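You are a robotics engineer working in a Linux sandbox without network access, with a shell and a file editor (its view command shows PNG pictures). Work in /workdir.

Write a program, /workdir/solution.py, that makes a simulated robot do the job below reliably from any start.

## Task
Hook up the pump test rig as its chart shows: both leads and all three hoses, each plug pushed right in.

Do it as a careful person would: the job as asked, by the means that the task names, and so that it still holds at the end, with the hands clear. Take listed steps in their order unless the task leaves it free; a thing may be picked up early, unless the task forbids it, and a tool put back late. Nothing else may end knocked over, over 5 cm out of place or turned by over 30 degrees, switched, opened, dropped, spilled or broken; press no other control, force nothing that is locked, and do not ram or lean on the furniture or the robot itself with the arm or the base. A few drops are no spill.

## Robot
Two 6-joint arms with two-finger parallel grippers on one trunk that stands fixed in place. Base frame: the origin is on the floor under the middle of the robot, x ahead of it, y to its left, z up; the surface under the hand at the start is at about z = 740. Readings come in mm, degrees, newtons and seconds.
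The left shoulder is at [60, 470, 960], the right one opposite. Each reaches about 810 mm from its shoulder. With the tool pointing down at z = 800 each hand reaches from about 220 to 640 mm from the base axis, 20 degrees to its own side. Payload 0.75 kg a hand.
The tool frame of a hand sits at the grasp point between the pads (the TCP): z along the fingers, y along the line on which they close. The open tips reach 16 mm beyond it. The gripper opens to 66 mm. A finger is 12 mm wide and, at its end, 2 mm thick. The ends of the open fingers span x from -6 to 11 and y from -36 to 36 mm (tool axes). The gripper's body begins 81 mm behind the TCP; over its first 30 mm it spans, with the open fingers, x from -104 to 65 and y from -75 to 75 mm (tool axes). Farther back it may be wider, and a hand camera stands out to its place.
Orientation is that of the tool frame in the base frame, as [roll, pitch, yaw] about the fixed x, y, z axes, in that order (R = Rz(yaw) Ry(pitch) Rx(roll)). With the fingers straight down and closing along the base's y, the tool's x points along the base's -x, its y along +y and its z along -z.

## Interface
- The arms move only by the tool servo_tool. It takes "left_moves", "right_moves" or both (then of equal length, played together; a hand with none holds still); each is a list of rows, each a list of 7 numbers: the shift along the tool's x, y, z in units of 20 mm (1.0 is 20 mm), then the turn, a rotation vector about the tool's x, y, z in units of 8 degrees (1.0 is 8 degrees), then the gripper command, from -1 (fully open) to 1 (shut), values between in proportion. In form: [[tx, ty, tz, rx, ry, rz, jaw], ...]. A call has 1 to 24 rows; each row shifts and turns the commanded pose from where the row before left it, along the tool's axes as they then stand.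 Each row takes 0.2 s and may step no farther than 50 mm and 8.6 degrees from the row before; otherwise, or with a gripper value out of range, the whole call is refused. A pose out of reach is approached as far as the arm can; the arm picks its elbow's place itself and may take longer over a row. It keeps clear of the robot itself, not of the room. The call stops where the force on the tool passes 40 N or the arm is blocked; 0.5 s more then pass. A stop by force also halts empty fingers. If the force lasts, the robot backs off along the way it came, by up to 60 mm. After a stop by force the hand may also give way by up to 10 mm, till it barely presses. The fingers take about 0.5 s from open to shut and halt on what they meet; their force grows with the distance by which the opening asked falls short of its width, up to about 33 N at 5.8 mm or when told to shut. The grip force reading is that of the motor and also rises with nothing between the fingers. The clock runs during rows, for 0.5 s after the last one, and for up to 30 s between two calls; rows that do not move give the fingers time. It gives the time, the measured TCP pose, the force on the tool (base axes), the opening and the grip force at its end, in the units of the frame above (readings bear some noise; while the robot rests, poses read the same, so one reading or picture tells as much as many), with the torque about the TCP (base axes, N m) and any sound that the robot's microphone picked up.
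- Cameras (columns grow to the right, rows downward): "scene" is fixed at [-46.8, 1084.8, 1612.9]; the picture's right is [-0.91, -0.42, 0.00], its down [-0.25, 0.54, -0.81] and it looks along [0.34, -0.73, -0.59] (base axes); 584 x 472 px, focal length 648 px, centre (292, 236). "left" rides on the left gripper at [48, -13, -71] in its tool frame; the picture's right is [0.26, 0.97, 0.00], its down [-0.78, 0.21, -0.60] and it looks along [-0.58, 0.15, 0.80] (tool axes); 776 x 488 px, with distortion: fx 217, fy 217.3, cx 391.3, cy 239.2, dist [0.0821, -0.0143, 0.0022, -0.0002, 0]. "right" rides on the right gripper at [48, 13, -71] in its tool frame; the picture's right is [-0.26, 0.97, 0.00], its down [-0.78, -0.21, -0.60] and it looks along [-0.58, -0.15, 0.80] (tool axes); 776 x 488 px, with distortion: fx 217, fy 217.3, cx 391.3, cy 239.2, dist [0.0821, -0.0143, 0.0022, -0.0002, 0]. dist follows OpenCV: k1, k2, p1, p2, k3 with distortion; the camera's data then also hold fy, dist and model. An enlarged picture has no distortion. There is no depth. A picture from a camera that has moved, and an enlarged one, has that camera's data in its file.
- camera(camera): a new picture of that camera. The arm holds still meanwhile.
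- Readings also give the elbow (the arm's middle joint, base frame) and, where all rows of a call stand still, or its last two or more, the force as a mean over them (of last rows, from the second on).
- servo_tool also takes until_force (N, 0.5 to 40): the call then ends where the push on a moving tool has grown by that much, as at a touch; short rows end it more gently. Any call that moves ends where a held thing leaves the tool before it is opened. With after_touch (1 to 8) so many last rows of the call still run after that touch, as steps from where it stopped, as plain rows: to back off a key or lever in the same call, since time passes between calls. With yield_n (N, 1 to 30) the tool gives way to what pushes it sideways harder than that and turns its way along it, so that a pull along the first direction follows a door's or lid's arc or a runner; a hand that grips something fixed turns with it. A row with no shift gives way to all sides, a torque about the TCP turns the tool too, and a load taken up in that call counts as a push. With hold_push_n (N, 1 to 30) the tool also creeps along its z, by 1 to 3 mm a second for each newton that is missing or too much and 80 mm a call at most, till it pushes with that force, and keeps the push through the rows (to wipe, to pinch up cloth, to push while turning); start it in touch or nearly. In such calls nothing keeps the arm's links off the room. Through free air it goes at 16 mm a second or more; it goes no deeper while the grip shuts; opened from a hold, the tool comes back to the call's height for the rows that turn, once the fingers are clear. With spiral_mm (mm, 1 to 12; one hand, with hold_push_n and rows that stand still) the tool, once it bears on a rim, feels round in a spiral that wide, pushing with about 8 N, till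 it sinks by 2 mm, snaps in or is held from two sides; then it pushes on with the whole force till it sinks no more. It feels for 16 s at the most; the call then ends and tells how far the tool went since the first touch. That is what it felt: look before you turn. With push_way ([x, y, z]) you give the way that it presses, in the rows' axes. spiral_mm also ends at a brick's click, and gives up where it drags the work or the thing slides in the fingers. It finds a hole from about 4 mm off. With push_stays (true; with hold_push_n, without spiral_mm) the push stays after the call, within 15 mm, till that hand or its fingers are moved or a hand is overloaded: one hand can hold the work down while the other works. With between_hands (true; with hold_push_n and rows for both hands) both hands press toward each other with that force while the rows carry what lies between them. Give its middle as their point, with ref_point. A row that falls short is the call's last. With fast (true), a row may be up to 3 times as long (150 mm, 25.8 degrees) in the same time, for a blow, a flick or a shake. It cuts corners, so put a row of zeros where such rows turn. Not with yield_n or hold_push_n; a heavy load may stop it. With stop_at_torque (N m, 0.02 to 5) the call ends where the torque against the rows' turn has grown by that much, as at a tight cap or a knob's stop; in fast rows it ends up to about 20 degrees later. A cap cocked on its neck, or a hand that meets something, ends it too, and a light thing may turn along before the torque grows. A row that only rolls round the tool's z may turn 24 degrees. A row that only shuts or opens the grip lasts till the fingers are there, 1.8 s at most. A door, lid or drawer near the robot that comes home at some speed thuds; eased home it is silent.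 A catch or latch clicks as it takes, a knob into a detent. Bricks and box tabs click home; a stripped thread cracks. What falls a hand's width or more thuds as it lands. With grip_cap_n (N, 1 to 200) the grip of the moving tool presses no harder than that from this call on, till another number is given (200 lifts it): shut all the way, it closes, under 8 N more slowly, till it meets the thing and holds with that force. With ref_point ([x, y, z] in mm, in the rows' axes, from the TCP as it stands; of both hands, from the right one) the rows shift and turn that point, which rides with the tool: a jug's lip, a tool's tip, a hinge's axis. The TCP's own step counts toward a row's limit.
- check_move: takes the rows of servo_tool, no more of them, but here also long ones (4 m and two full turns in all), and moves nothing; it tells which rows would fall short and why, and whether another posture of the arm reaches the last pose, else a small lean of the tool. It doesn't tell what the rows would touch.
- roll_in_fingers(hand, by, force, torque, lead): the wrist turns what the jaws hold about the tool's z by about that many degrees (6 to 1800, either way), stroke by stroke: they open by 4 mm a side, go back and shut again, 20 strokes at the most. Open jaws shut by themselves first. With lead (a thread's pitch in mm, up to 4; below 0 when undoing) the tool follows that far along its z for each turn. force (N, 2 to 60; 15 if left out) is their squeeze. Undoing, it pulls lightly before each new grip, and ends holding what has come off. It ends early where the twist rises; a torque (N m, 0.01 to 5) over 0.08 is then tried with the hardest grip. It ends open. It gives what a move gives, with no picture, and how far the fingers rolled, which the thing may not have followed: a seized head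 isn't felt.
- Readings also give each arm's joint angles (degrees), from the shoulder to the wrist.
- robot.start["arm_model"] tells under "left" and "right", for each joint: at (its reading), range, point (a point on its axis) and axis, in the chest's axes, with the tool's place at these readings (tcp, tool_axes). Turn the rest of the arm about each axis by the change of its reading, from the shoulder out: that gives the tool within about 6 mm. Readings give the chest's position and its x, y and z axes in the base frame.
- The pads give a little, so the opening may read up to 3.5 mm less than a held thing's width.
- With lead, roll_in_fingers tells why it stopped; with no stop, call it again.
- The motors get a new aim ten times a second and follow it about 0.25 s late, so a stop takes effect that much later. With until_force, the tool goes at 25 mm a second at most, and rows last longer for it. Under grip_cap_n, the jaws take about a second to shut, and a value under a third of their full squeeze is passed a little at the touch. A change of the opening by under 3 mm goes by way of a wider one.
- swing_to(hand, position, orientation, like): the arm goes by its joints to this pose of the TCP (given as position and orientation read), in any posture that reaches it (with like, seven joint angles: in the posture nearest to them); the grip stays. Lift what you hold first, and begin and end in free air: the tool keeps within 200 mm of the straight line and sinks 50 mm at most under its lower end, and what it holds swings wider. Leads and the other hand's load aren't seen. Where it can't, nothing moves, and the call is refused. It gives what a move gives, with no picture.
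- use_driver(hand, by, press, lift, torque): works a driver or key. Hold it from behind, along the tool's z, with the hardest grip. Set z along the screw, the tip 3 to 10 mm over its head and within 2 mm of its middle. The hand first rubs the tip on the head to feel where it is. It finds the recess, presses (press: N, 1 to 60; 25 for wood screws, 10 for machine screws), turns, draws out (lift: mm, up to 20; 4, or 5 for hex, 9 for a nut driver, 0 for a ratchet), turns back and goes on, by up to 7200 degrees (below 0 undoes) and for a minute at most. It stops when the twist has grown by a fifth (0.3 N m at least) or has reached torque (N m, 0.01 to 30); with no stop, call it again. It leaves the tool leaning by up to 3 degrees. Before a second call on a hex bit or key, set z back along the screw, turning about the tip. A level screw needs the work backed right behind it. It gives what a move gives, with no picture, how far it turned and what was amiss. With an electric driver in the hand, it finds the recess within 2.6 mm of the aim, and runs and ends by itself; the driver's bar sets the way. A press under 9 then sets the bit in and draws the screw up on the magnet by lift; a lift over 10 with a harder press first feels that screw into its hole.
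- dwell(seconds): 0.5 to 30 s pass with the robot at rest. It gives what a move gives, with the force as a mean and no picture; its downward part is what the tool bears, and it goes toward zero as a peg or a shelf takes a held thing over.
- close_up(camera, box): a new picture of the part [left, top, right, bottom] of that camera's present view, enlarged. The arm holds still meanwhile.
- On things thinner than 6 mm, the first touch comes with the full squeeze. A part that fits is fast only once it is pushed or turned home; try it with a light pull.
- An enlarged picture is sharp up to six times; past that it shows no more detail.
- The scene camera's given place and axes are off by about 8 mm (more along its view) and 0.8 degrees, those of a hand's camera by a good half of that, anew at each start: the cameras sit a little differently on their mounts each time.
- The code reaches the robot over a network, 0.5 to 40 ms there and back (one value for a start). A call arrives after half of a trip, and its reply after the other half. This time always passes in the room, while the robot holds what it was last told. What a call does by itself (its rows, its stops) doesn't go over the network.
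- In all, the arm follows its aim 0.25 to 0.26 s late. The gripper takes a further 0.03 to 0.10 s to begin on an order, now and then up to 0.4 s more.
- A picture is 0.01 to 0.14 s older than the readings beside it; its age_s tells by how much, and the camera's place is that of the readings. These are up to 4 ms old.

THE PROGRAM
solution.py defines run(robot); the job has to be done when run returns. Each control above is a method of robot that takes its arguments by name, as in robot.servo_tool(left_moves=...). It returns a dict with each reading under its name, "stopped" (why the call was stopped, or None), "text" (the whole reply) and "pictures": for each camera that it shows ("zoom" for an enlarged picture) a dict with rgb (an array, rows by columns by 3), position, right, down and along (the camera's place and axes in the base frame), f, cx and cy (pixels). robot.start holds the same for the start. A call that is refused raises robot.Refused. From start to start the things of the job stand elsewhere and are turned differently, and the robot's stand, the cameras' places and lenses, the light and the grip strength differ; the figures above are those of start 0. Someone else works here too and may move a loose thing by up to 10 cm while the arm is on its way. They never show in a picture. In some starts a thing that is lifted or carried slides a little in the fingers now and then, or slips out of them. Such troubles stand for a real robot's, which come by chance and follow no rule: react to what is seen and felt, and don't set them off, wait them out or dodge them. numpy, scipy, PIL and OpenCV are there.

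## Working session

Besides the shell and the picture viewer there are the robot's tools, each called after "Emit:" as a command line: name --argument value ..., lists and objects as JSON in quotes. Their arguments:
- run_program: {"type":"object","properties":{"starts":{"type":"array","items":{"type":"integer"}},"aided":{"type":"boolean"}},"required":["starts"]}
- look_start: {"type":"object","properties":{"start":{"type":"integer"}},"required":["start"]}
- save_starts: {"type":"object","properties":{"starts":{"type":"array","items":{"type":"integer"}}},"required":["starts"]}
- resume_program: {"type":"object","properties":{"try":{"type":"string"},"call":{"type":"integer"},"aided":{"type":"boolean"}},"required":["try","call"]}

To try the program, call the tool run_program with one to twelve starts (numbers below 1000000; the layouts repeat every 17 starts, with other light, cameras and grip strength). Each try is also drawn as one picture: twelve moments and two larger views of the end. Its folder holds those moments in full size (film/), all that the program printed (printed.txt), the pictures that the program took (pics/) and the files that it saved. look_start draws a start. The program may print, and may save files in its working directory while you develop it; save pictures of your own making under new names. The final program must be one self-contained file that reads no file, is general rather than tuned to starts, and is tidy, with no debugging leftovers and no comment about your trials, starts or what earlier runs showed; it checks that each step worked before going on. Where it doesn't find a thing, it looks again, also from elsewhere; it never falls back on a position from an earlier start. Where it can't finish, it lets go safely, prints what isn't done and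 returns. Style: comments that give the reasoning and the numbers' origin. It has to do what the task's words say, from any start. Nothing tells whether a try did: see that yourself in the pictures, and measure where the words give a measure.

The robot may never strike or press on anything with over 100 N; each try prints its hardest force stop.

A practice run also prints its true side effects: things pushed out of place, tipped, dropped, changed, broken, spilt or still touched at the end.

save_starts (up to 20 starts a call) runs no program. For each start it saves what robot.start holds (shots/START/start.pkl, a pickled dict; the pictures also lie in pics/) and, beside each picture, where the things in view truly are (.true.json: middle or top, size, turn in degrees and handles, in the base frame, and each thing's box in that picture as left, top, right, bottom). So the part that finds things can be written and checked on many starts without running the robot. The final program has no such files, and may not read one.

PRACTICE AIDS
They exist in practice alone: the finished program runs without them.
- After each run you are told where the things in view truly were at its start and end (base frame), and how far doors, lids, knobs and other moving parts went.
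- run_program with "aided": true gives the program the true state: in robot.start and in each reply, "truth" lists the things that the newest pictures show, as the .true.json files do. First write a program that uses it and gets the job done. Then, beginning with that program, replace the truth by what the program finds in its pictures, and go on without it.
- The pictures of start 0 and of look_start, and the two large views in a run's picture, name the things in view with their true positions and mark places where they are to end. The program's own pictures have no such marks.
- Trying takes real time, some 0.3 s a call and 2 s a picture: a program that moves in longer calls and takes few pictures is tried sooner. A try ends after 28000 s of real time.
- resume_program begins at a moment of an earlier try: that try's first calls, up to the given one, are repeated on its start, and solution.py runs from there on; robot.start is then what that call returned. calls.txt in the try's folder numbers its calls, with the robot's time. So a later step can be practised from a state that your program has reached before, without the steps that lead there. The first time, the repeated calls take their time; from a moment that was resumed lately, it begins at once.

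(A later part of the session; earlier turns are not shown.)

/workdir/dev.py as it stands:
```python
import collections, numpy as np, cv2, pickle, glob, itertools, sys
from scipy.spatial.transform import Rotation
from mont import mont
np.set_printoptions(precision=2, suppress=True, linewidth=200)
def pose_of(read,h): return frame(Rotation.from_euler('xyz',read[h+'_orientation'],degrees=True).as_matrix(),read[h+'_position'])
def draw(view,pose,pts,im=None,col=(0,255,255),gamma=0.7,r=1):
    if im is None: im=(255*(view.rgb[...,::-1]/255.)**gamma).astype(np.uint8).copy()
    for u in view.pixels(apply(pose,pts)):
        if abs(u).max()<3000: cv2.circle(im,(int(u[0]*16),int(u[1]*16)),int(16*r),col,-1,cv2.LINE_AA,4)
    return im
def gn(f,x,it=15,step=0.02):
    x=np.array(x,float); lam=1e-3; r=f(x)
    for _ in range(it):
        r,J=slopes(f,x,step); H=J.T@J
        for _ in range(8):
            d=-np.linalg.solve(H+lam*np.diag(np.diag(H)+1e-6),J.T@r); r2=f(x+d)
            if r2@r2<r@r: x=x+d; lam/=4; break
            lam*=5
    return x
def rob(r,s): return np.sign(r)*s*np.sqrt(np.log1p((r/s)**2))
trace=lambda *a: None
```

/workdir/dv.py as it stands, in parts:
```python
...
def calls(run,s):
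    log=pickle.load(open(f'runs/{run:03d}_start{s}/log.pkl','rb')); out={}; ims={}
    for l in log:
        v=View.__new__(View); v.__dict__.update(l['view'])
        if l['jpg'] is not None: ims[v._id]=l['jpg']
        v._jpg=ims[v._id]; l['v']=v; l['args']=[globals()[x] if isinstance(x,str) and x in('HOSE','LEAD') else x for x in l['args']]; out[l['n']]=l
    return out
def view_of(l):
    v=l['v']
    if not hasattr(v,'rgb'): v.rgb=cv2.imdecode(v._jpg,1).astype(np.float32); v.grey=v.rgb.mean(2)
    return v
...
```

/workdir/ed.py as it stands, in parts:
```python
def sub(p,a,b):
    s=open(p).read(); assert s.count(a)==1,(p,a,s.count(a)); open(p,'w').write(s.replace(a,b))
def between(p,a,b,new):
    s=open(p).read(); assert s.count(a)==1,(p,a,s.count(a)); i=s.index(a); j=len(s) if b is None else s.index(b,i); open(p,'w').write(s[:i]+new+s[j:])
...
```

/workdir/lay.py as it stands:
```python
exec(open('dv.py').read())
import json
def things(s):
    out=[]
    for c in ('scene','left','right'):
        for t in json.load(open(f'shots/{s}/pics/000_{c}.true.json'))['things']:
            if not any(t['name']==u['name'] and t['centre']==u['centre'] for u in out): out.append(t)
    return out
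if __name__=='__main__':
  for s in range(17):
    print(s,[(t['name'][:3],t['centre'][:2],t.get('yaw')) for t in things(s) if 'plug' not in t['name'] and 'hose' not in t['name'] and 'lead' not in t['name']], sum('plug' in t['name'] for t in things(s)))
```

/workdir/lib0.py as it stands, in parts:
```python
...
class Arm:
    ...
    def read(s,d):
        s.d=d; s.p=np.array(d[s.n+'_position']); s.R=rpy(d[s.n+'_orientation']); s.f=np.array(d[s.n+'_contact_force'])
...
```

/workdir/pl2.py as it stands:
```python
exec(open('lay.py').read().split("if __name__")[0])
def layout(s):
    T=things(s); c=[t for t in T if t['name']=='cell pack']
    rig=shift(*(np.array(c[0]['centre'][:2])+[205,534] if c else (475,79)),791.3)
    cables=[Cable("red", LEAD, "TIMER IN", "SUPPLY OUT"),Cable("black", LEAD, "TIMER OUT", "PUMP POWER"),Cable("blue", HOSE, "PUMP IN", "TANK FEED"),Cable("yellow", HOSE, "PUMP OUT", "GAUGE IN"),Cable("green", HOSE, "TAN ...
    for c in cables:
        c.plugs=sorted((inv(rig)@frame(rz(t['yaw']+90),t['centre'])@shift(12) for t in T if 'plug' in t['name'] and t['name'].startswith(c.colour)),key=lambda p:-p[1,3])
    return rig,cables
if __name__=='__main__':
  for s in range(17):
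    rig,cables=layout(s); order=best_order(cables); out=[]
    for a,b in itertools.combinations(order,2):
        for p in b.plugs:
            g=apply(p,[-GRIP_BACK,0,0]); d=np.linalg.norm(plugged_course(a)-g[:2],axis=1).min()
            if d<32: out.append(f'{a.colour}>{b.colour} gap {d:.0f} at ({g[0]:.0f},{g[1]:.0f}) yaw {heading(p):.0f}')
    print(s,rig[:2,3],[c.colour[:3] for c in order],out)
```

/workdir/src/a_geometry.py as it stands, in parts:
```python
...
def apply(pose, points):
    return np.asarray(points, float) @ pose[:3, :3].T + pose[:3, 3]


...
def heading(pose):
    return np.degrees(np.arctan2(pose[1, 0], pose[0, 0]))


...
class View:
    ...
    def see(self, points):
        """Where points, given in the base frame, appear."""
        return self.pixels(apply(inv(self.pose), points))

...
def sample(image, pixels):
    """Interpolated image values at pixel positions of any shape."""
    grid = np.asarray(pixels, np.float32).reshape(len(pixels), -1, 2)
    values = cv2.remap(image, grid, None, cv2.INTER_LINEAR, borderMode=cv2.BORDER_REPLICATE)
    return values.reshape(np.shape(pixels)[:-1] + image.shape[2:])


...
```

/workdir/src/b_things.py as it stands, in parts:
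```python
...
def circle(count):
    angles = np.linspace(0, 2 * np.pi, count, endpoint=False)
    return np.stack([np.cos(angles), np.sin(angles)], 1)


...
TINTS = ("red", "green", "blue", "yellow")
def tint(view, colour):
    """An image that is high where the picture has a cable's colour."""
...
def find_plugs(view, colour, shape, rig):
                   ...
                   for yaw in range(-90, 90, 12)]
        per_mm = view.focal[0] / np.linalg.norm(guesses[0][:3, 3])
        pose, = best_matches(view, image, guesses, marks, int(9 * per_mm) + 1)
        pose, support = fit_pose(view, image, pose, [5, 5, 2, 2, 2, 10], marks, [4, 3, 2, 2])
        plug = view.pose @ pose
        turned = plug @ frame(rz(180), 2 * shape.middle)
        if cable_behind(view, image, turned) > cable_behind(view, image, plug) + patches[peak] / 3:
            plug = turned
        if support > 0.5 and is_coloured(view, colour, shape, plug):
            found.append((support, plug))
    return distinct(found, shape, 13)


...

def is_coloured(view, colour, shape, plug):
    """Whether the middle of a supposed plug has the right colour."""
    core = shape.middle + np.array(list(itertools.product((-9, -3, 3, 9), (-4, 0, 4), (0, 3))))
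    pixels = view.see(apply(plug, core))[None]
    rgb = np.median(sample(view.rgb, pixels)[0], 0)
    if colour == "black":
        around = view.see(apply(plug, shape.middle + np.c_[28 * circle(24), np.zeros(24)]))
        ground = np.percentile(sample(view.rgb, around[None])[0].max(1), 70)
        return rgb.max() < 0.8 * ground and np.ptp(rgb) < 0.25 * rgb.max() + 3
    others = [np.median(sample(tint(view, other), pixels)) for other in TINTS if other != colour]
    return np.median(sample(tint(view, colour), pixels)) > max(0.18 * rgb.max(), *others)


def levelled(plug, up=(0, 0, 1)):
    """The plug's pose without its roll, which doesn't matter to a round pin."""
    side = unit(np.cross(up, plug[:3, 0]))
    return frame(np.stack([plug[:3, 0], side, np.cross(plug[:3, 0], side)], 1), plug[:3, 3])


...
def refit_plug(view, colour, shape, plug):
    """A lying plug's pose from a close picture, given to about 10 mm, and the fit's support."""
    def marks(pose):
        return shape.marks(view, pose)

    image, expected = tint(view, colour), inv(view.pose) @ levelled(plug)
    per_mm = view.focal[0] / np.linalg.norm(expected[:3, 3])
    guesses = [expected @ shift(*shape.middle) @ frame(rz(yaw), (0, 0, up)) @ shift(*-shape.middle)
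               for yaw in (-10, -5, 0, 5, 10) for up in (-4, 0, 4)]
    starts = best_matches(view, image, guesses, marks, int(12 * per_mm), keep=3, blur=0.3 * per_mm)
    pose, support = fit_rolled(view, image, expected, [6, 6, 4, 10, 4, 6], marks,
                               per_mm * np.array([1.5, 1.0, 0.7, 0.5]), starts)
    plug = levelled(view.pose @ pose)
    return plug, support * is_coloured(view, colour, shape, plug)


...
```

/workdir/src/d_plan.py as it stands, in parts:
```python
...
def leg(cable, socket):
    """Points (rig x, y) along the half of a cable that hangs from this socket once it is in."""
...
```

```bash
cd /workdir && cat lg.sh t8.py ed.py x_dev.py dv.py; ./lg.sh 20 11 170 | tail -80
```

```text
#!/bin/bash
# compact log: lg.sh run start
grep -v "^    [ap]" runs/$(printf %03d $1)_start$2/log.txt | sed -E 's/array\(\[ */(/g; s/\]\)/)/g; s/\., +/,/g; s/ +/ /g; s/\[([0-9]+) t=[0-9]+ c=([0-9]+)\]/{\1,c\2}/g' | awk '/^ off|^ grip|held|socket [01]|refit/{printf " |%s",$0; next} {printf "\n%s",$0}' | cut -c1-${3:-330}
exec(open('dv.py').read())
ims=[];lab=[]
for a in sys.argv[1:]:
    r,s,*ns=map(int,a.split(',')); C=calls(r,s)
    for n in ns: ims.append(picture(C[n])); lab.append(f"{s}/{n} {C[n]['fn']}")
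mont(ims,3,'tmp/m.png',.6,flip=True,labels=lab)
def sub(p,a,b):
    s=open(p).read(); assert s.count(a)==1,(p,a,s.count(a)); open(p,'w').write(s.replace(a,b))
def between(p,a,b,new):
    s=open(p).read(); assert s.count(a)==1,(p,a,s.count(a)); i=s.index(a); j=len(s) if b is None else s.index(b,i); open(p,'w').write(s[:i]+new+s[j:])
A,B,C,D,E=['src/'+n+'.py' for n in ('a_geometry','b_things','c_arm','d_plan','e_job')]
import sys,pickle,os,traceback
DEV=dict(n=0,log=[],calls=0,moves=[])
trace=print
def dev_setup(robot):
    np.set_printoptions(precision=1, suppress=True, linewidth=200, legacy='1.25')
    g=globals()
    def wrap(name):
        f=g[name]
        def w(view,*a,**k):
            r=f(view,*a,**k); DEV['n']+=1
            if not hasattr(view,'_id'): view._id=DEV['n']; jpg=cv2.imencode('.png',view.rgb.astype(np.uint8))[1]
            else: jpg=None
            if name!='find_plugs' or jpg is not None: print(f"[{DEV['n']} t={DEV.get('t',0):.0f} c={DEV['calls']}]",end='')
            DEV['log'].append(dict(fn=name,n=DEV['n'],jpg=jpg,view={k:v for k,v in view.__dict__.items() if k not in('rgb','grey')},args=[('HOSE' if x is HOSE else 'LEAD' if x is LEAD else x) for x in a],res=r))
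            return r
        g[name]=w
    for n in ('find_plugs','refit_plug','fit_held','fit_socket','fit_seated'):
        if n in g: wrap(n)
    send=Arm.send
    def logged(a,aims):
        try: send(a,aims)
        finally: DEV['moves'].append(dict(c=DEV['calls'],name=a.name,aim=a.joints(a.aim),read=a.joints(a.read),force=a.force,torque=a.reply[a.name+'_ft_torque'],n=len(aims),width=a.width,heard=a.reply.get('heard'),stopped=a.reply['stopped']))
    Arm.send=logged
class Spy:
    def __init__(s,r): s.r=r; s.start=r.start; s.Refused=r.Refused
    def __getattr__(s,n):
        f=getattr(s.r,n)
        def w(**k):
            r=f(**k); DEV['calls']+=1; DEV['t']=r.get('time',DEV.get('t',0))
            if r.get('stopped'): print('STOPPED',DEV['calls'],r['stopped'])
            if r.get('heard') and r['heard']!='snap': print('HEARD',DEV['calls'],r['heard'])
            if 'truth' in r: DEV['truth']=r['truth']
            return r
        return w
def resumed_job(robot):
    spy=Spy(robot); now=robot.start
    if 'left' not in now.get('pictures',{}) or 'right' not in now['pictures']:
        now=dict(robot.camera(camera='left')); now['pictures']={**now['pictures'],**robot.camera(camera='right')['pictures']}
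        now={**robot.start,**now}; spy.start=now
    return Job(spy)
real_run=run
def run(robot):
    dev_setup(robot); out=sys.stdout; sys.stdout=open('log.txt','w')
    try:
        if 'experiment' in globals(): experiment(resumed_job(robot))
        else: real_run(Spy(robot))
    except Exception: traceback.print_exc(file=sys.stdout); print(traceback.format_exc()[-600:],file=out)
    finally:
        pickle.dump(DEV['log'],open('log.pkl','wb')); pickle.dump(DEV['moves'],open('moves.pkl','wb')); sys.stdout.close(); sys.stdout=out
    txt=open('log.txt').read()
    print(txt.splitlines()[-1],'missed',txt.count('MISSED'),'relay',txt.count('RELAY'),'door',txt.count('DOOR'),'press',txt.count('PRESS'),'stops',txt.count('STOPPED'),'heard',[l.split(None,2)[2] for l in txt.splitlines() if l.startswith('HEARD')],'calls',DEV['calls'],[l[l.index('Setback')+8:][:80] for l in txt.splitlines() if 'Setback' in l])
exec(open('dev.py').read())
import glob
for f in sorted(glob.glob('src/[a-z]_*.py')): exec(compile(open(f).read(),f,'exec'))
def load(run,s):
    log=pickle.load(open(f'runs/{run:03d}_start{s}/log.pkl','rb'))
    for l in log:
        l['v']=View(l['pic']); l['v'].pose=l['pose']
    return log
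def calls(run,s):
    log=pickle.load(open(f'runs/{run:03d}_start{s}/log.pkl','rb')); out={}; ims={}
    for l in log:
        v=View.__new__(View); v.__dict__.update(l['view'])
        if l['jpg'] is not None: ims[v._id]=l['jpg']
        v._jpg=ims[v._id]; l['v']=v; l['args']=[globals()[x] if isinstance(x,str) and x in('HOSE','LEAD') else x for x in l['args']]; out[l['n']]=l
    return out
def view_of(l):
    v=l['v']
    if not hasattr(v,'rgb'): v.rgb=cv2.imdecode(v._jpg,1).astype(np.float32); v.grey=v.rgb.mean(2)
    return v
def picture(l,res=None,dots=True):
    v=view_of(l); res=l['res'] if res is None else res; im=draw(v,np.eye(4),np.zeros((0,3)))
    if not dots: return im
    if l['fn']=='find_plugs':
        for sup,P in res: im=draw(v,inv(v.pose)@P,l['args'][1].marks(v,inv(v.pose)@P)[0][::3],im)
    elif l['fn']=='fit_socket':
        r=np.c_[np.zeros(24),circle(24)]; im=draw(v,inv(v.pose)@res[0],np.vstack([11*r,l['args'][1]*r]),im,r=1.5)
    else:
        P=inv(v.pose)@(v.tool@res[0] if l['fn']=='fit_held' else res[0]); im=draw(v,P,l['args'][1].marks(v,P)[0][::2],im,r=1.5)
    return im
def show(run,s,ns,cols=3,scale=.6):
    C=calls(run,s); mont([picture(C[n]) for n in ns],cols,'tmp/m.png',scale,flip=True,labels=[f"{n} {C[n]['fn']}" for n in ns])
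== red SUPPLY OUT 7.2 left 10 35 10 DOOR -20  |{29,c132} refit 1.0 [ 0.3 0.2 1.1 -0. 0.5 0.2] 747.9 | off [0.8 0.1 0.3] [-1.8 -0.6 1.6] | grip 15.2 |{30,c140} held 0.73 [
{32,c164}yellow [(0.88, (-80,-196,-44.), 7), (0.88, (-71,-265,-44.), 7)]
== yellow PUMP OUT 8.2 left -10 30 0  |{33,c168} refit 1.0 [ 0.5 0.4 0.3 -0. 2.2 0. ] 746.1 | off [-0.9 1.1 -1.3] [-1.4 2.3 2.9] | grip 16.1 |{34,c176} held 0.73 [-1.3 0.
{36,c204}yellow [(0.85, (-71,-276,-43.), -26)]
== yellow GAUGE IN 9.5 right 0 40 0  |{37,c206} refit 0.99 [ 0.3 -0.6 0.4 0. 1.3 -0.3] 747.2 | off [0.1 1.3 0.3] [-1.2 -2.4 1.7] | grip 15.9 |{38,c214} held 0.69 [-0.3 -0
{40,c243}blue [(0.88, (-63,-100,-44.), 25), (0.88, (-92,-36,-44.), 25)]
== blue PUMP IN 12.0 left 0 30 0  |{41,c245} refit 1.0 [ 0.9 -0. 0.1 -0. 0.7 -0.4] 746.3 | off [-0.5 0.2 -0.1] [-2.2 2.6 2.2] | grip 16.2 |{42,c253} held 0.73 [-0.5 0.5 0
{44,c279}{45,c281}{46,c283}blue [(0.61, (-57,-112,-42.), 6)]
== blue TANK FEED 9.0 left 0 30 -20 DOOR 20  |{47,c285} refit 0.88 [ 1.7 1.1 -1.1 -0. 0.7 0.4] 747.1 | off [-0.5 -1.8 1.1] [-3.2 4.7 2.3] | grip 17.7 |{48,c293} held 0.88
{50,c321}green [(0.87, (-41,-361,-43.), -21), (0.81, (-66,-426,-44.), -21)]
== green GAUGE OUT 8.7 right 0 40 0  |{51,c323} refit 1.0 [ 1.1 -0.5 0. -0. 0.9 -0.1] 746.1 | off [-0.7 0.8 0.1] [-2.3 -1.6 1.6] | grip 15.9 |{52,c331} held 0.66 [-0.6 -0
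{54,c358}{55,c360}{56,c362}{57,c364}green [(0.86, (-39,-359,-45.), -18)]
== green TANK RETURN 12.0 right 0 30 0 DOOR -20  |{58,c366} refit 0.0 [ 0.9 -1.3 0.6 0. 0.1 0.5] 745.6
Setback with the green cable: the plug doesn't show where it was seen
{59,c371}{60,c373}{61,c375}{62,c377}green [(0.71, (-39,-359,-45.), -18)]
== green TANK RETURN 12.0 right 0 30 0 DOOR -20  |{63,c379} refit 0.0 [ 0.6 -1.2 0.1 0. -0.2 0.7] 745.7
Setback with the green cable: the plug doesn't show where it was seen
{64,c385}{65,c385}inspect TIMER IN -0.17
{66,c387}{67,c387}inspect TIMER OUT -0.01
{68,c389}{69,c389}inspect SUPPLY OUT -0.12
{70,c391}{71,c391}inspect PUMP POWER 0.21
{72,c393}{73,c393}inspect PUMP IN 0.04
{74,c395}{75,c395}inspect PUMP OUT 0.09
{76,c397}{77,c397}inspect TANK FEED -0.43
{78,c401}{79,c401}inspect TANK RETURN None
{80,c403}{81,c403}inspect TANK RETURN None
{82,c405}{83,c405}inspect GAUGE IN 0.13
{84,c407}{85,c407}inspect GAUGE OUT 0.1
{86,c409}{87,c411}{88,c413}{89,c415}{90,c417}{91,c421}{92,c423}{93,c425}{94,c427}{95,c429}{96,c431}{97,c433}{98,c435}{99,c437}green [(0.56, (-39,-360,-45.), -18)]
== green TANK RETURN 12.0 right 0 30 0 DOOR -20  |{100,c440} refit 0.0 [ 0.4 -0.8 -0.1 -0. 0.7 0.9] 745.5
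Setback with the green cable: the plug doesn't show where it was seen
{101,c445}{102,c447}{103,c449}{104,c451}{105,c453}{106,c457}{107,c459}{108,c461}{109,c463}{110,c465}{111,c467}{112,c469}{113,c471}{114,c473}green [(0.42, (-39,-359,-45.),
== green TANK RETURN 12.0 right 0 30 0 DOOR -20  |{115,c476} refit 0.0 [ 0.7 -1.4 0.7 0. 0.3 0.1] 745.8
Setback with the green cable: the plug doesn't show where it was seen
{116,c482}{117,c482}inspect TIMER IN -0.11
{118,c484}{119,c484}inspect TIMER OUT 0.05
{120,c486}{121,c486}inspect SUPPLY OUT -0.1
{122,c488}{123,c488}inspect PUMP POWER 0.17
{124,c490}{125,c490}inspect PUMP IN 0.0
{126,c492}{127,c492}inspect PUMP OUT 0.1
{128,c494}{129,c494}inspect TANK FEED -0.4
{130,c498}{131,c498}inspect TANK RETURN None
{132,c500}{133,c500}inspect TANK RETURN None
{134,c502}{135,c502}inspect GAUGE IN 0.15
{136,c504}{137,c504}inspect GAUGE OUT 0.13
{138,c506}{139,c508}{140,c510}{141,c512}{142,c514}{143,c518}{144,c520}{145,c522}{146,c524}{147,c526}{148,c528}{149,c530}{150,c532}{151,c534}green [(0.26, (-39,-359,-45.),
== green TANK RETURN 12.0 right 0 30 0 DOOR -20  |{152,c537} refit 0.0 [ 0.7 -1.2 0.8 0. 0.1 0.8] 745.8
Setback with the green cable: the plug doesn't show where it was seen
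{153,c542}{154,c544}{155,c546}{156,c548}{157,c550}{158,c554}{159,c556}{160,c558}{161,c560}{162,c562}{163,c564}{164,c566}{165,c568}{166,c570}green [(0.12, (-39,-359,-45.),
== green TANK RETURN 12.0 right 0 30 0 DOOR -20  |{167,c573} refit 0.0 [ 0.7 -1.3 0.6 0. 0.4 0.5] 745.6
Setback with the green cable: the plug doesn't show where it was seen
{168,c579}{169,c579}inspect TIMER IN -0.17
{170,c581}{171,c581}inspect TIMER OUT 0.05
{172,c583}{173,c583}inspect SUPPLY OUT -0.11
{174,c585}{175,c585}inspect PUMP POWER 0.16
{176,c587}{177,c587}inspect PUMP IN 0.01
{178,c589}{179,c589}inspect PUMP OUT 0.09
{180,c591}{181,c591}inspect TANK FEED -0.4
{182,c595}{183,c595}inspect TANK RETURN None
{184,c597}{185,c597}inspect TANK RETURN None
{186,c599}{187,c599}inspect GAUGE IN 0.14
{188,c601}{189,c601}inspect GAUGE OUT 0.12
{190,c603}{191,c605}{192,c607}{193,c609}{194,c611}{195,c615}{196,c617}{197,c619}{198,c621}{199,c623}{200,c625}{201,c627}{202,c629}{203,c631}green [(-0.03, (-39,-359,-45.)
== green TANK RETURN 12.0 right 0 30 0 DOOR -20  |{204,c634} refit 0.0 [ 0.6 -1.4 0.3 0. 0.1 0.9] 745.6
Setback with the green cable: the plug doesn't show where it was seen
{205,c639}{206,c641}{207,c643}{208,c645}{209,c647}{210,c651}{211,c653}{212,c655}{213,c657}{214,c659}{215,c661}{216,c663}{217,c665}{218,c667}green [(-0.18, (-39,-359,-45.)
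== green TANK RETURN 12.0 right 0 30 0 DOOR -20  |{219,c670} refit 0.0 [ 0.7 -1.1 0.6 0. 0.5 1. ] 745.7
Setback with the green cable: the plug doesn't show where it was seen
{220,c676}{221,c676}inspect TIMER IN -0.16
{222,c678}{223,c678}inspect TIMER OUT -0.05
{224,c680}{225,c680}inspect SUPPLY OUT -0.17
{226,c682}{227,c682}inspect PUMP POWER 0.25
{228,c684}{229,c684}inspect PUMP IN 0.01
{230,c686}{231,c686}inspect PUMP OUT 0.07
{232,c688}{233,c688}inspect TANK FEED -0.39
{234,c692}{235,c692}inspect TANK RETURN None
{236,c694}{237,c694}inspect TANK RETURN None
{238,c696}{239,c696}inspect GAUGE IN 0.13
{240,c698}{241,c698}inspect GAUGE OUT 0.12
Not done: green in TANK RETURN
```

```bash
cd /workdir && OMP_NUM_THREADS=1 python3 t8.py 20,11,50,54,57,58,47,46; cp tmp/m.png tmp/m1.png; ./lg.sh 20 8 420 | head -60
```

```text
right [522.6 88.7 791.8 0. 0. 1. ] [-0. 0.7 -1.2 2.3 0.1 -0.9] [8, 10, 4, 8]
left [531.4 90.8 790.1 0. 0. 1.1] [-0. 0.6 -0.2 4. 0.4 1.6] [8, 10, 3, 8]
{1,c26}{6,c28}{11,c31}red [(0.88, (-120,199,-44.), -3), (0.87, (-123,129,-45.), -2)]
black [(0.87, (-69,8,-46.), 8), (0.87, (-80,78,-46.), 8)]
blue [(0.87, (-33,-112,-44.), 2), (0.86, (-36,-42,-45.), 3)]
yellow [(0.85, (-73,-247,-44.), 27), (0.81, (-104,-184,-44.), 27)]
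green [(0.79, (-40,-425,-45.), 22), (0.76, (-67,-359,-44.), 21)]
{16,c34}red [(0.87, (-123,128,-44.), -3), (0.87, (-120,199,-44.), -3)]
== red SUPPLY OUT 11.2 left 0 35 0  |{17,c36} refit 1.0 [ 0.3 -0. 1.2 0. 0.5 0.2] 747.4 | off [ 1.8 -1.1 -0.4] [-1.1 1.2 1.5] | grip 14.6 |{18,c44} held 0.79 [-0. 0.2 -0.8 -0. -0.4 -0.1] 14.6 |{19,c45} socket 0.5 [0.1 0.7 0.3]
{20,c68}red [(0.87, (-118,213,-43.), 26)]
== red TIMER IN 10.5 left 0 30 10  |{21,c70} refit 1.0 [ 0.2 -0.7 0.7 0. 0.8 -0.8] 747.7 | off [ 0.4 -0.9 -0.2] [-2.2 0.8 1.7] | grip 15.2 |{22,c78} held 0.79 [ 0.8 0.5 -1.5 0. -0.9 1. ] 15.2 |{23,c79} socket 0.72 [ 1.1 0.3 -0.5]
{24,c101}black [(0.87, (-80,78,-45.), 8), (0.87, (-70,8,-46.), 8)]
== black PUMP POWER 12.0 left 0 30 0  |{25,c103} refit 0.96 [ 1. 0.1 0.3 0. -1.2 0. ] 745.0 | off [ 0.2 -2.4 1.5] [-4. 1.9 7. ] | grip 14.8 |{26,c111} held 1.0 [-0.7 0.4 1.2 0. 1.2 -0.2] 14.8 |{27,c112} socket 0.91 [ 0.8 0.8 -0.1]
{28,c134}black [(0.88, (-80,80,-43.), 7)]
== black TIMER OUT 10.5 left 0 30 10 DOOR -20  |{29,c136} refit 0.95 [ 1.7 -0.3 -0.5 0. -2.3 0.1] 746.4 | off [0.2 0.1 1.3] [-0.7 -0.1 1.6] | grip 16.3 |{30,c144} held 1.0 [-0.6 0.2 1.7 -0. 2.3 0.1] 16.2 |{31,c145} socket 0.75 [ 1.1 0.6 -0.3]
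{32,c169}yellow [(0.88, (-72,-247,-44.), 27), (0.87, (-103,-184,-44.), 26)]
== yellow PUMP OUT 7.1 right -10 30 0  |{33,c171} refit 1.0 [ 1. 1. -0.8 0. 0.8 0.2] 746.9 | off [2.7 1.3 0.9] [-2.5 -1.9 2.1] | grip 15.9 |{34,c179} held 0.79 [-0.2 -0.4 0.9 -0. -0. -0.9] 15.9 |{35,c180} socket 1.0 [ 1.8 -2.1 -0.8]
{36,c206}yellow [(0.87, (-66,-258,-44.), -21)]
== yellow GAUGE IN 8.2 right 0 35 -20  |{37,c208} refit 1.0 [ 0.8 0.4 -0.2 0. 0.2 0.3] 747.5 | off [-0.2 0.9 -0.1] [-5.1 -2.6 5.7] | grip 15.9 |{38,c216} held 0.73 [-1.2 -0.2 0.9 0. 0.6 -0.4] 15.9 |{39,c217} socket 1.0 [ 1.4 -0.7 1.4]
{40,c243}{41,c245}{42,c247}{43,c250}blue [(0.87, (-36,-42,-45.), 3), (0.86, (-35,-110,-45.), 4)]
== blue PUMP IN 11.8 left 0 30 0  |{44,c252} refit 1.0 [-0.4 2.1 0.4 0. 0.3 0.1] 745.6 | off [ 0.8 -1.6 1.6] [0.7 0.3 0.8] | grip 16.0 |{45,c260} held 0.74 [-1. 0.3 0.8 -0. 0.8 0.3] 16.0 |{46,c261} socket 0.89 [ 1. 0.7 -0.2]
{47,c286}{48,c290}{49,c292}{50,c295}blue [(0.86, (-34,-112,-43.), 4)]
== blue TANK FEED 11.2 right 0 35 0 DOOR -45  |{51,c299} refit 1.0 [ 0.3 -2.1 -0.4 0. 1.8 -1.1] 748.1 | off [ 5.1 -2. 13.1] [-15. -19.4 15.4] | off [ 6. 1.1 10.8] [ -9.9 -17.3 20.8] | off [ 1.8 2.5 -2.4] [-2.7 -9.3 15.8] | grip 18.2 |{52,c309} held 0.96 [ 2.4 -0.1 3.3 -0. -6.1 -0.2] 18.2 |{53,c311} held 0.95 [-0. -0. -0.1 -0. -0.1 -0. ] 18.2 |{54,c312} socket 0.5 [ 0.5 -1.5 -0.1]
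{55,c338}green [(0.88, (-66,-360,-44.), 22), (0.88, (-40,-424,-44.), 23)]
== green GAUGE OUT 1.5 right 20 40 -10  |{56,c341} refit 1.0 [ 0.5 2.1 0.7 -0. 0.5 -0.1] 748.5 | off [3.7 0.9 1.1] [-2.1 0.7 2.7] | off [ 2.4 -2.4 0.6] [ 3.2 0.1 -3. ] | grip 16.2 |{57,c352} held 0.73 [-2.2 -0.1 0.3 -0. 0.3 0.2] 16.2 |{58,c353} socket 1.0 [ 0.9 -0.5 1. ]
{59,c378}green [(0.88, (-67,-356,-43.), 17)]
== green TANK RETURN 4.3 right -20 40 0 DOOR -10  |{60,c381} refit 1.0 [ 0.3 0.4 1.6 0. 2.7 -1. ] 750.2 | off [1.2 1.1 1.8] [1. 0.7 1.2] | grip 16.1 |{61,c389} held 0.7 [ 2.5 -0.1 -0.5 0. 2.7 -0.3] 16.1 |{62,c390} socket 0.5 [ 0.6 -1.1 0.6]
{63,c418}{64,c418}inspect TIMER IN -0.34
{65,c420}{66,c420}inspect TIMER OUT -0.14
{67,c422}{68,c422}inspect SUPPLY OUT -0.13
{69,c424}{70,c424}inspect PUMP POWER 0.12
{71,c426}{72,c426}inspect PUMP IN 0.09
{73,c428}{74,c428}inspect PUMP OUT 2.4
== PRESS yellow PUMP OUT 11.9 right 30 0 |{75,c433} refit 1.0 [ 2.1 -1.8 -2. -0. -0.2 -0.7] 789.8 | off [ 0.5 -0. 2. ] [0. 0.1 1.4] | grip 16.1
STOPPED 447 stopped in row 2 (right hand): the arm was blocked; the commanded pose is now the measured one
Setback at PUMP OUT: stopped in row 2 (right hand): the arm was blocked; the commanded pose is now the measured one
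{76,c452}{77,c452}inspect TANK FEED -0.25
{78,c454}{79,c454}inspect TANK RETURN -0.4
{80,c456}{81,c456}inspect GAUGE IN 0.07
{82,c458}{83,c458}inspect GAUGE OUT 0.05
{84,c461}{85,c461}inspect TIMER IN -0.14
{86,c463}{87,c463}inspect TIMER OUT -0.11
{88,c465}{89,c465}inspect SUPPLY OUT -0.1
{90,c467}{91,c467}inspect PUMP POWER 0.18
{92,c469}{93,c469}inspect PUMP IN 0.06
{94,c471}{95,c471}inspect PUMP OUT 0.09
{96,c475}{97,c475}inspect TANK FEED -0.22
{98,c477}{99,c477}inspect TANK RETURN -0.52
{100,c479}{101,c479}inspect GAUGE IN 0.09
{102,c481}{103,c481}inspect GAUGE OUT 0.06
All ten plugs are seen right in.
```

View /workdir/tmp/m1.png

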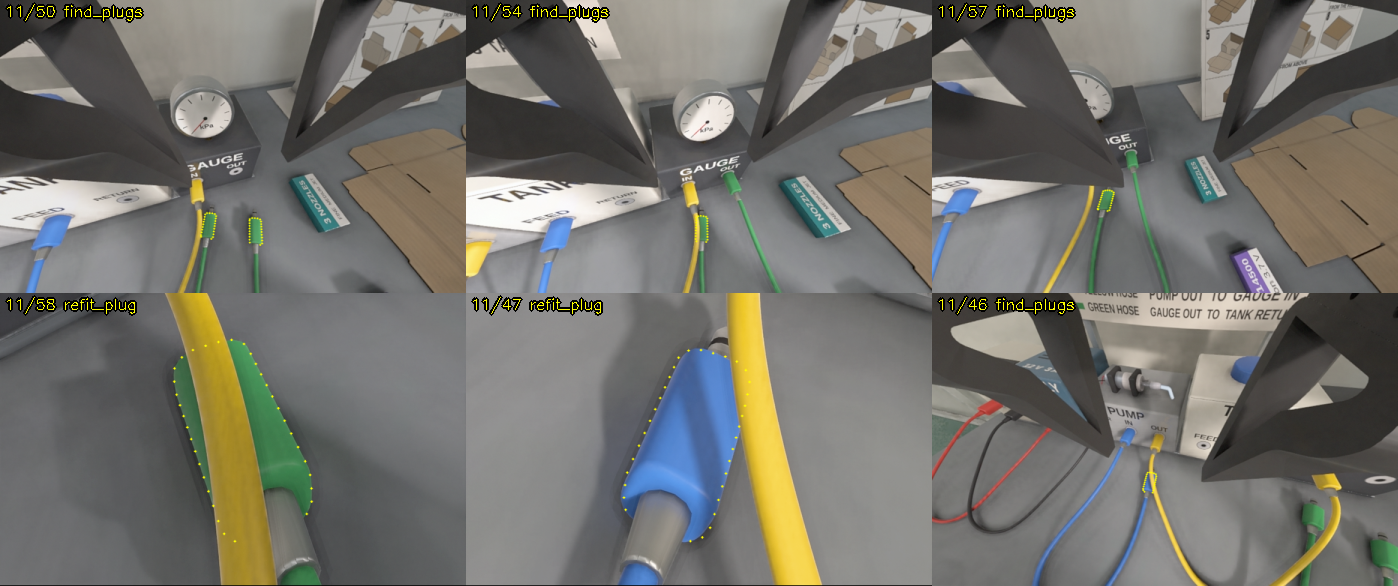

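```bash
cd /workdir && cat > t12.py <<'EOF'
import glob,re,sys
for f in sorted(glob.glob('runs/0*_start*/log.txt')):
    if int(f[5:8])<int(sys.argv[1]): continue
    L=[l for l in open(f).read().splitlines() if not l.startswith('    ')]
    for i,l in enumerate(L):
        if 'DOOR' in l:
            prev=re.sub(r'\[\d+ t=\d+ c=\d+\]|array|\s+','',L[i-1]).replace('.,',',')
            rest=[]
            for m in L[i+1:i+7]:
                if m.startswith(' off') or m.startswith(' grip'): rest.append(re.sub(r'\s+',' ',m))
            print(f[5:-8],l[3:].strip(),'|',prev,'|',''.join(rest))
EOF
python3 t12.py 13 | grep -v "green TANK RETURN 12.0 right 0 30 0 DOOR -20" | cut -c1-260; grep -n -A22 "PRESS yellow" runs/020_start8/log.txt | cut -c1-150
```

```text
020_start10 blue TANK FEED 12.0 right 0 30 0 DOOR -30 | blue[(0.88,([-44,-140,-45.]),-4)] |  off [4. 2. 8.6] [-1.4 -3.7 5.7] off [2.5 0.5 1.4] [ 1. -1.8 6.8] grip 16.0
020_start10 green TANK RETURN 7.0 right -20 30 0 DOOR -40 | green[(0.62,([-92,-313,-41.]),15)] |  off [0.3 0.9 1.4] [-1.1 -2.1 2.1] grip 15.9
020_start11 red SUPPLY OUT 7.2 left 10 35 10 DOOR -20 | red[(0.88,([-66,155,-43.]),6)] |  off [0.8 0.1 0.3] [-1.8 -0.6 1.6] grip 15.2
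020_start11 blue TANK FEED 9.0 left 0 30 -20 DOOR 20 | blue[(0.61,([-57,-112,-42.]),6)] |  off [-0.5 -1.8 1.1] [-3.2 4.7 2.3] grip 17.7
020_start14 yellow PUMP OUT 4.5 right -10 40 10 DOOR 5 | yellow[(0.88,([-115,-232,-44.]),26)] |  off [1.3 0.8 1.3] [-2. -1.5 1.6] grip 16.1
020_start14 green TANK RETURN 8.8 right -10 35 0 DOOR 10 | green[(0.88,([-90,-369,-43.]),8)] |  off [ 0.1 -1. 1.9] [0. 1.3 1.6] grip 17.9
020_start8 black TIMER OUT 10.5 left 0 30 10 DOOR -20 | black[(0.88,([-80,80,-43.]),7)] |  off [0.2 0.1 1.3] [-0.7 -0.1 1.6] grip 16.3
020_start8 blue TANK FEED 11.2 right 0 35 0 DOOR -45 | blue[(0.86,([-34,-112,-43.]),4)] |  off [ 5.1 -2. 13.1] [-15. -19.4 15.4] off [ 6. 1.1 10.8] [ -9.9 -17.3 20.8] off [ 1.8 2.5 -2.4] [-2.7 -9.3 15.8] grip 18.2
020_start8 green TANK RETURN 4.3 right -20 40 0 DOOR -10 | green[(0.88,([-67,-356,-43.]),17)] |  off [1.2 1.1 1.8] [1. 0.7 1.2] grip 16.1
020_start9 red TIMER IN 4.4 left 10 35 20 DOOR 10 | red[(0.88,([-40,130,-45.]),2),(0.88,([-42,201,-45.]),2)] |  off [ 2.3 -2.2 3.5] [-1.6 2.9 4.9] off [-0.3 -2.5 -0.5] [-0.4 -0.3 5.8] grip 15.0
020_start9 blue PUMP IN 12.0 left 0 30 0 DOOR -5 | blue[(0.88,([-78,-21,-44.]),32)] |  off [0.9 0.3 2.6] [0.1 0.7 1.6] grip 16.0
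020_start9 green TANK RETURN -0.0 right -20 35 0 DOOR -5 | green[(0.88,([-119,-331,-44.]),34)] |  off [3.2 0.1 2.2] [-1. -0.8 1.2] off [ 0.5 -0.3 0.4] [-0.1 0.2 -0.1] grip 16.0
272:== PRESS yellow PUMP OUT 11.9 right 30 0
273-[75 t=679 c=433] refit 1.0 [ 2.1 -1.8 -2.  -0.  -0.2 -0.7] 789.8
274- off [ 0.5 -0.   2. ] [0.  0.1 1.4]
275- grip 16.1
276-    p 0 [12.3  0.2  0. ] [-2.9 -4.6  5. ] 
277-    p 3 [12.3  0.2 -0.2] [-7.4 -6.8  3.9] 
278-    p 6 [12.3  0.4 -0.2] [-10.7  -5.2   4.5] 
279-    p 9 [12.3  0.5 -0.2] [-12.7  -4.8   3.1] 
280-    p 12 [13.7  0.6 -0.2] [-12.5  -2.5   0.9] 
281-    p 13 [14.4  0.5 -0.3] [-19.3  -5.1   1.4] 
282-    p 15 [14.4  0.6 -0.3] [-18.4  -3.3   1.6] 
283-    p 18 [14.5  0.8 -0.4] [-24.4  -6.9   2.4] 
284-    p 21 [14.5  0.9 -0.3] [-27.   -6.6   2.2] 
285-STOPPED 447 stopped in row 2 (right hand): the arm was blocked; the commanded pose is now the measured one
286-Setback at PUMP OUT: stopped in row 2 (right hand): the arm was blocked; the commanded pose is now the measured one
287-[76 t=701 c=452][77 t=701 c=452]inspect TANK FEED -0.25
288-[78 t=704 c=454][79 t=704 c=454]inspect TANK RETURN -0.4
289-[80 t=707 c=456][81 t=707 c=456]inspect GAUGE IN 0.07
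290-[82 t=710 c=458][83 t=710 c=458]inspect GAUGE OUT 0.05
291-[84 t=718 c=461][85 t=718 c=461]inspect TIMER IN -0.14
292-[86 t=721 c=463][87 t=721 c=463]inspect TIMER OUT -0.11
293-[88 t=724 c=465][89 t=724 c=465]inspect SUPPLY OUT -0.1
294-[90 t=727 c=467][91 t=727 c=467]inspect PUMP POWER 0.18
```

```bash
cd /workdir && cat pl3.py; ls runs/020_start8 runs/020_start8/pics | head -30; cat runs/020_start8/printed.txt | cut -c1-600
```

```text
exec(open('pl2.py').read().split("if __name__=='__main__':\n  for s")[0])
for s in range(17):
    rig,cables=layout(s)
    todo=[(c,i) for c in cables for i in (0,1)]
    def gap(a,b):
        leg=plugged_course(a[0]); leg=leg[:23] if a[1]==0 else leg[23:]
        p=b[0].plugs[b[1]]; return np.linalg.norm(leg[:,None]-apply(p,[[x,0,0] for x in (0,-10,-20)])[:,:2],axis=2).min()
    out=[]
    while todo:
        a=max(todo,key=lambda a:min([gap(a,b) for b in todo if b!=a],default=99)); todo.remove(a)
        for b in todo:
            if gap(a,b)<28:
                p=b[0].plugs[b[1]]; g=apply(p,[-19,0,0]); out.append(f'{a[0].sockets[a[1]]}>{b[0].colour}{b[1]} gap {gap(a,b):.0f} at ({g[0]:.0f},{g[1]:.0f})')
    print(s,out)
runs/020_start8:
calls.txt
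film
film.png
log.pkl
log.txt
moves.pkl
pics
printed.txt
solution.py

runs/020_start8/pics:
000_left.json
000_left.png
000_right.json
000_right.png
000_scene.json
000_scene.png
005_zoom.json
005_zoom.png
008_right.json
008_right.png
010_right.json
010_right.png
013_right.json
013_right.png
015_right.json
015_right.png
021_zoom.json
021_zoom.png
All ten plugs are seen right in. missed 0 relay 0 door 3 press 1 stops 1 heard [] calls 483 ['at PUMP OUT: stopped in row 2 (right hand): the arm was blocked; the commanded p']
```

```bash
cd /workdir && cat pl2.py | head -40; OMP_NUM_THREADS=1 python3 pl3.py
```

```text
exec(open('lay.py').read().split("if __name__")[0])
def layout(s):
    T=things(s); c=[t for t in T if t['name']=='cell pack']
    rig=shift(*(np.array(c[0]['centre'][:2])+[205,534] if c else (475,79)),791.3)
    cables=[Cable("red", LEAD, "TIMER IN", "SUPPLY OUT"),Cable("black", LEAD, "TIMER OUT", "PUMP POWER"),Cable("blue", HOSE, "PUMP IN", "TANK FEED"),Cable("yellow", HOSE, "PUMP OUT", "GAUGE IN"),Cable("green", HOSE, "TANK RETURN", "GAUGE OUT")]
    for c in cables:
        c.plugs=sorted((inv(rig)@frame(rz(t['yaw']+90),t['centre'])@shift(12) for t in T if 'plug' in t['name'] and t['name'].startswith(c.colour)),key=lambda p:-p[1,3])
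    return rig,cables
if __name__=='__main__':
  for s in range(17):
    rig,cables=layout(s); order=best_order(cables); out=[]
    for a,b in itertools.combinations(order,2):
        for p in b.plugs:
            g=apply(p,[-GRIP_BACK,0,0]); d=np.linalg.norm(plugged_course(a)-g[:2],axis=1).min()
            if d<32: out.append(f'{a.colour}>{b.colour} gap {d:.0f} at ({g[0]:.0f},{g[1]:.0f}) yaw {heading(p):.0f}')
    print(s,rig[:2,3],[c.colour[:3] for c in order],out)Traceback (most recent call last):
  File "/workdir/pl3.py", line 10, in <module>
    a=max(todo,key=lambda a:min([gap(a,b) for b in todo if b!=a],default=99)); todo.remove(a)
  File "/workdir/pl3.py", line 10, in <lambda>
    a=max(todo,key=lambda a:min([gap(a,b) for b in todo if b!=a],default=99)); todo.remove(a)
                                 ~~~^^^^^
  File "/workdir/pl3.py", line 6, in gap
    leg=plugged_course(a[0]); leg=leg[:23] if a[1]==0 else leg[23:]
        ^^^^^^^^^^^^^^
NameError: name 'plugged_course' is not defined
```

```bash
cd /workdir && cat > pl3.py <<'EOF'
exec(open('pl2.py').read().split("if __name__=='__main__':\n  for s")[0])
import functools
def gap(c,S,p):
    L=leg(c,S); body=apply(p,np.outer([0,-12,-24,-36],[1,0,0]))[:,None,:2]
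    return np.linalg.norm(L-body,axis=2).min()
for s in range(17):
    rig,cables=layout(s)
    todo=[(c,i) for c in cables for i in (0,1)]
    n=10
    G=np.array([[gap(a[0],a[0].sockets[a[1]],b[0].plugs[b[1]]) if a!=b else 99 for b in todo] for a in todo])
    Cc=np.clip((32-G)/32,0,1)**2
    @functools.lru_cache(None)
    def best(rest):
        if not rest: return 0,()
        return min((sum(Cc[a,b] for b in rest if b!=a)+best(rest-{a})[0],(a,)+best(rest-{a})[1]) for a in rest)
    c,o=best(frozenset(range(10)))
    out=[]
    for a,b in itertools.combinations(o,2):
        if G[a,b]<26:
            p=todo[b][0].plugs[todo[b][1]]
            out.append(f'{todo[a][0].sockets[todo[a][1]]}>{todo[b][0].colour}{todo[b][1]} gap {G[a,b]:.0f} at ({p[0,3]:.0f},{p[1,3]:.0f},{heading(p):.0f})')
    print(s,' '.join(f"{c.colour[:3]}"+''.join(f'({p[0,3]:.0f},{p[1,3]:.0f})' for p in c.plugs)+f'{heading(c.plugs[0]):.0f}' for c in cables if c.plugs)); print('     ',out)
EOF
OMP_NUM_THREADS=1 python3 pl3.py
```

```text
0 red(-73,231)(-117,176)-38 bla(-40,100)(-31,31)7 blu(-105,-31)(-144,-88)-33 yel(-51,-184)(-61,-253)-9 gre(-70,-296)(-47,-362)19
      ['TIMER OUT>red1 gap 17 at (-117,176,-38)', 'TANK RETURN>yellow1 gap 12 at (-61,-253,-9)']
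1 red(-82,268)(-104,201)-18 bla(-131,120)(-93,61)33 blu(-55,-26)(-41,-94)12 yel(-124,-214)(-143,-282)-15 gre(-108,-343)(-112,-413)-3
      ['GAUGE IN>green0 gap 23 at (-108,-343,-3)']
2 red(-63,200)(-96,139)-28 bla(-100,70)(-118,2)-14 blu(-46,-23)(-69,-89)-20 yel(-104,-209)(-94,-278)8 gre(-170,-301)(-134,-360)31
      []
3 red(-57,243)(-88,180)-27 bla(-69,122)(-90,55)-17 blu(-40,-55)(-50,-124)-8 yel(-118,-200)(-73,-253)40 gre(-99,-330)(-70,-394)24
      ['TANK FEED>yellow0 gap 21 at (-118,-200,40)', 'GAUGE IN>green0 gap 8 at (-99,-330,24)']
4 red(-133,267)(-123,196)23 bla(-75,124)(-83,53)-6 blu(-70,-48)(-114,-102)-38 yel(-115,-152)(-94,-218)18 gre(-136,-322)(-97,-380)34
      []
5 red(-73,269)(-38,210)31 bla(-93,108)(-86,54)4 blu(-94,-50)(-126,-111)-11 yel(-62,-229)(-106,-284)-34 gre(-33,-393)(-51,-461)-14
      ['TIMER OUT>red1 gap 17 at (-38,210,33)']
6 red(-118,228)(-120,158)-2 bla(-84,73)(-62,6)18 blu(-87,-44)(-92,-114)-10 yel(-130,-215)(-121,-284)7 gre(-112,-352)(-102,-422)8
      ['SUPPLY OUT>black0 gap 23 at (-84,73,18)']
7 red(-51,239)(-75,174)-20 bla(-79,57)(-120,0)-35 blu(-80,-74)(-67,-142)11 yel(-160,-146)(-157,-221)2 gre(-157,-319)(-156,-389)1
      ['SUPPLY OUT>black0 gap 24 at (-79,57,-35)', 'PUMP OUT>blue1 gap 6 at (-67,-142,12)']
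8 red(-74,198)(-77,128)-3 bla(-34,77)(-24,8)8 blu(10,-40)(14,-110)3 yel(-55,-184)(-24,-246)27 gre(-17,-358)(9,-422)23
      ['TANK FEED>yellow0 gap 5 at (-55,-184,27)', 'GAUGE IN>green0 gap 9 at (-17,-358,23)']
9 red(-45,199)(-43,129)1 bla(-110,100)(-121,31)-10 blu(-84,-32)(-109,-97)-21 yel(-146,-193)(-128,-260)15 gre(-119,-335)(-83,-395)31
      ['GAUGE IN>green0 gap 22 at (-119,-335,31)']
10 red(-4,255)(-34,191)-25 bla(-32,88)(-15,21)14 blu(8,-69)(3,-139)-4 yel(-82,-179)(-41,-237)35 gre(-76,-335)(-119,-392)-39
      ['TIMER OUT>red1 gap 14 at (-34,191,-25)', 'PUMP OUT>blue1 gap 21 at (3,-139,-4)', 'TANK RETURN>yellow1 gap 9 at (-41,-237,35)']
11 red(-78,226)(-69,157)7 bla(-73,85)(-38,25)31 blu(-93,-37)(-64,-101)24 yel(-81,-196)(-73,-265)7 gre(-42,-360)(-67,-425)-21
      ['PUMP OUT>blue1 gap 20 at (-64,-101,24)', 'SUPPLY OUT>black0 gap 9 at (-73,85,31)', 'GAUGE IN>green0 gap 12 at (-42,-360,-21)']
12 red(-118,127)(-120,58)-3 bla(-34,131)(-51,63)-14 blu(-99,-46)(-95,-116)4 yel(-52,-232)(-37,-301)12 gre(-45,-410)(-81,-470)-31
      ['SUPPLY OUT>black1 gap 25 at (-51,63,-14)']
13 red(-49,266)(-72,200)-19 bla(-78,93)(-112,32)-29 blu(-58,-34)(-39,-101)15 yel(-132,-204)(-130,-274)-3 gre(-84,-323)(-111,-388)-23
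      ['TANK RETURN>yellow1 gap 7 at (-130,-274,3)']
14 red(17,287)(1,219)-14 bla(18,103)(9,34)-8 blu(-6,-35)(-35,-99)-24 yel(-67,-183)(-52,-255)24 gre(-42,-322)(-38,-392)11
      ['PUMP OUT>blue1 gap 17 at (-35,-99,-24)', 'GAUGE IN>green0 gap 4 at (-42,-322,11)']
15 red(-166,117)(-193,52)-22 bla(-64,118)(-50,50)11 blu(-90,-67)(-100,-137)-8 yel(-95,-218)(-89,-288)5 gre(-107,-361)(-123,-429)-13
      []
16 red(-115,246)(-110,176)5 bla(-96,118)(-104,48)-7 blu(-123,-45)(-128,-115)-5 yel(-54,-114)(-68,-182)-11 gre(-104,-323)(-120,-391)-13
      ['TIMER OUT>red1 gap 15 at (-110,176,4)']
```

```bash
cd /workdir && cat runs/01[56]_start*/log.txt runs/020_start*/log.txt | grep "^    p" | grep snap | awk '{print $2}' | sort -n | uniq -c | tr '\n' ';'; echo; cat runs/01[56]_start*/log.txt runs/020_start*/log.txt | grep "^    p" | awk '{print $2}' | sort -n | uniq -c | tail -8 | tr '\n' ';'
python3 - <<'EOF'
from ed import *
between(B,'def is_coloured(','def levelled(','''def colour_share(view, colour, shape, plug):
    """How much of a supposed plug's middle has the right colour."""
    core = np.array(list(itertools.product((-9, -3, 3, 9), (-6, -3, 0, 3, 6), (0, 3))))
    pixels = view.see(apply(plug, shape.middle + core))[None]
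    rgb = sample(view.rgb, pixels)[0]
    bright = rgb.max(1)
    if colour == "black":
        around = view.see(apply(plug, shape.middle + np.c_[28 * circle(24), np.zeros(24)]))
        ground = np.percentile(sample(view.rgb, around[None])[0].max(1), 70)
        return np.mean((bright < 0.8 * ground) & (np.ptp(rgb, axis=1) < 0.25 * bright + 4))
    tints = {name: sample(tint(view, name), pixels)[0] for name in TINTS}
    return np.mean(tints.pop(colour) > np.max([0.18 * bright, *tints.values()], 0))


''')
sub(B,'if support > 0.5 and is_coloured(view, colour, shape, plug):','if support > 0.5 and colour_share(view, colour, shape, plug) > 0.45:')
sub(B,'''    return plug, support * is_coloured(view, colour, shape, plug)''','''    # Near the lens, a cable that hangs across the plug can hide three quarters of its middle.
    return plug, support * (colour_share(view, colour, shape, plug) > 0.2)''')
EOF
cat > t13.py <<'EOF'
exec(open('dv.py').read())
# re-run logged perception with the present code and report differences
for f in sorted(glob.glob('runs/0*_start*/log.pkl')):
    r=int(f[5:8]); s=int(f.split('start')[1].split('/')[0])
    if r<int(sys.argv[1]) or r in (17,18,19): continue
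    C=calls(r,s); sh={}
    for n,l in C.items():
        if l['fn']=='refit_plug':
            v=view_of(l); c,shape,_=l['args']; x=colour_share(v,c,shape,l['res'][0])
            if (l['res'][1]>0)!=(x>.2) or .05<x<.6: print(r,s,n,'refit',c,round(l['res'][1],2),round(x,2))
        if l['fn']=='find_plugs':
            for sup,P in l['res']:
                v=view_of(l); c,shape,_=l['args']; x=colour_share(v,c,shape,P)
                if x<.65: print(r,s,n,'find',c,round(sup,2),round(x,2))
        for k in('rgb','grey'): l['v'].__dict__.pop(k,None)
EOF
OMP_NUM_THREADS=1 python3 t13.py 15
```

```text
      2 3;      2 4;      6 5;      7 6;     10 7;     13 8;     13 9;     13 10;     18 11;     18 12;     17 13;      4 14;      4 15;      2 17;
      6 17;      1 18;      3 19;      1 20;      1 21;      3 22;      1 23;      2 25;16 12 25 find black 0.51 0.62
16 2 51 find black 0.56 0.57
16 2 61 find black 0.6 0.57
16 2 65 find black 0.5 0.22
16 2 89 refit black 0.0 0.15
16 2 91 refit black 0.0 0.08
20 10 53 find green 0.74 0.55
20 11 46 find blue 0.73 0.55
20 11 58 refit green 0.0 0.35
20 11 59 find green 0.53 0.6
20 11 63 refit green 0.0 0.35
20 11 86 find green 0.55 0.6
20 11 100 refit green 0.0 0.35
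20 11 115 refit green 0.0 0.4
20 11 152 refit green 0.0 0.4
20 11 167 refit green 0.0 0.38
20 11 204 refit green 0.0 0.4
20 11 219 refit green 0.0 0.38
20 14 7 find black 0.55 0.55
20 14 12 find black 0.53 0.48
```

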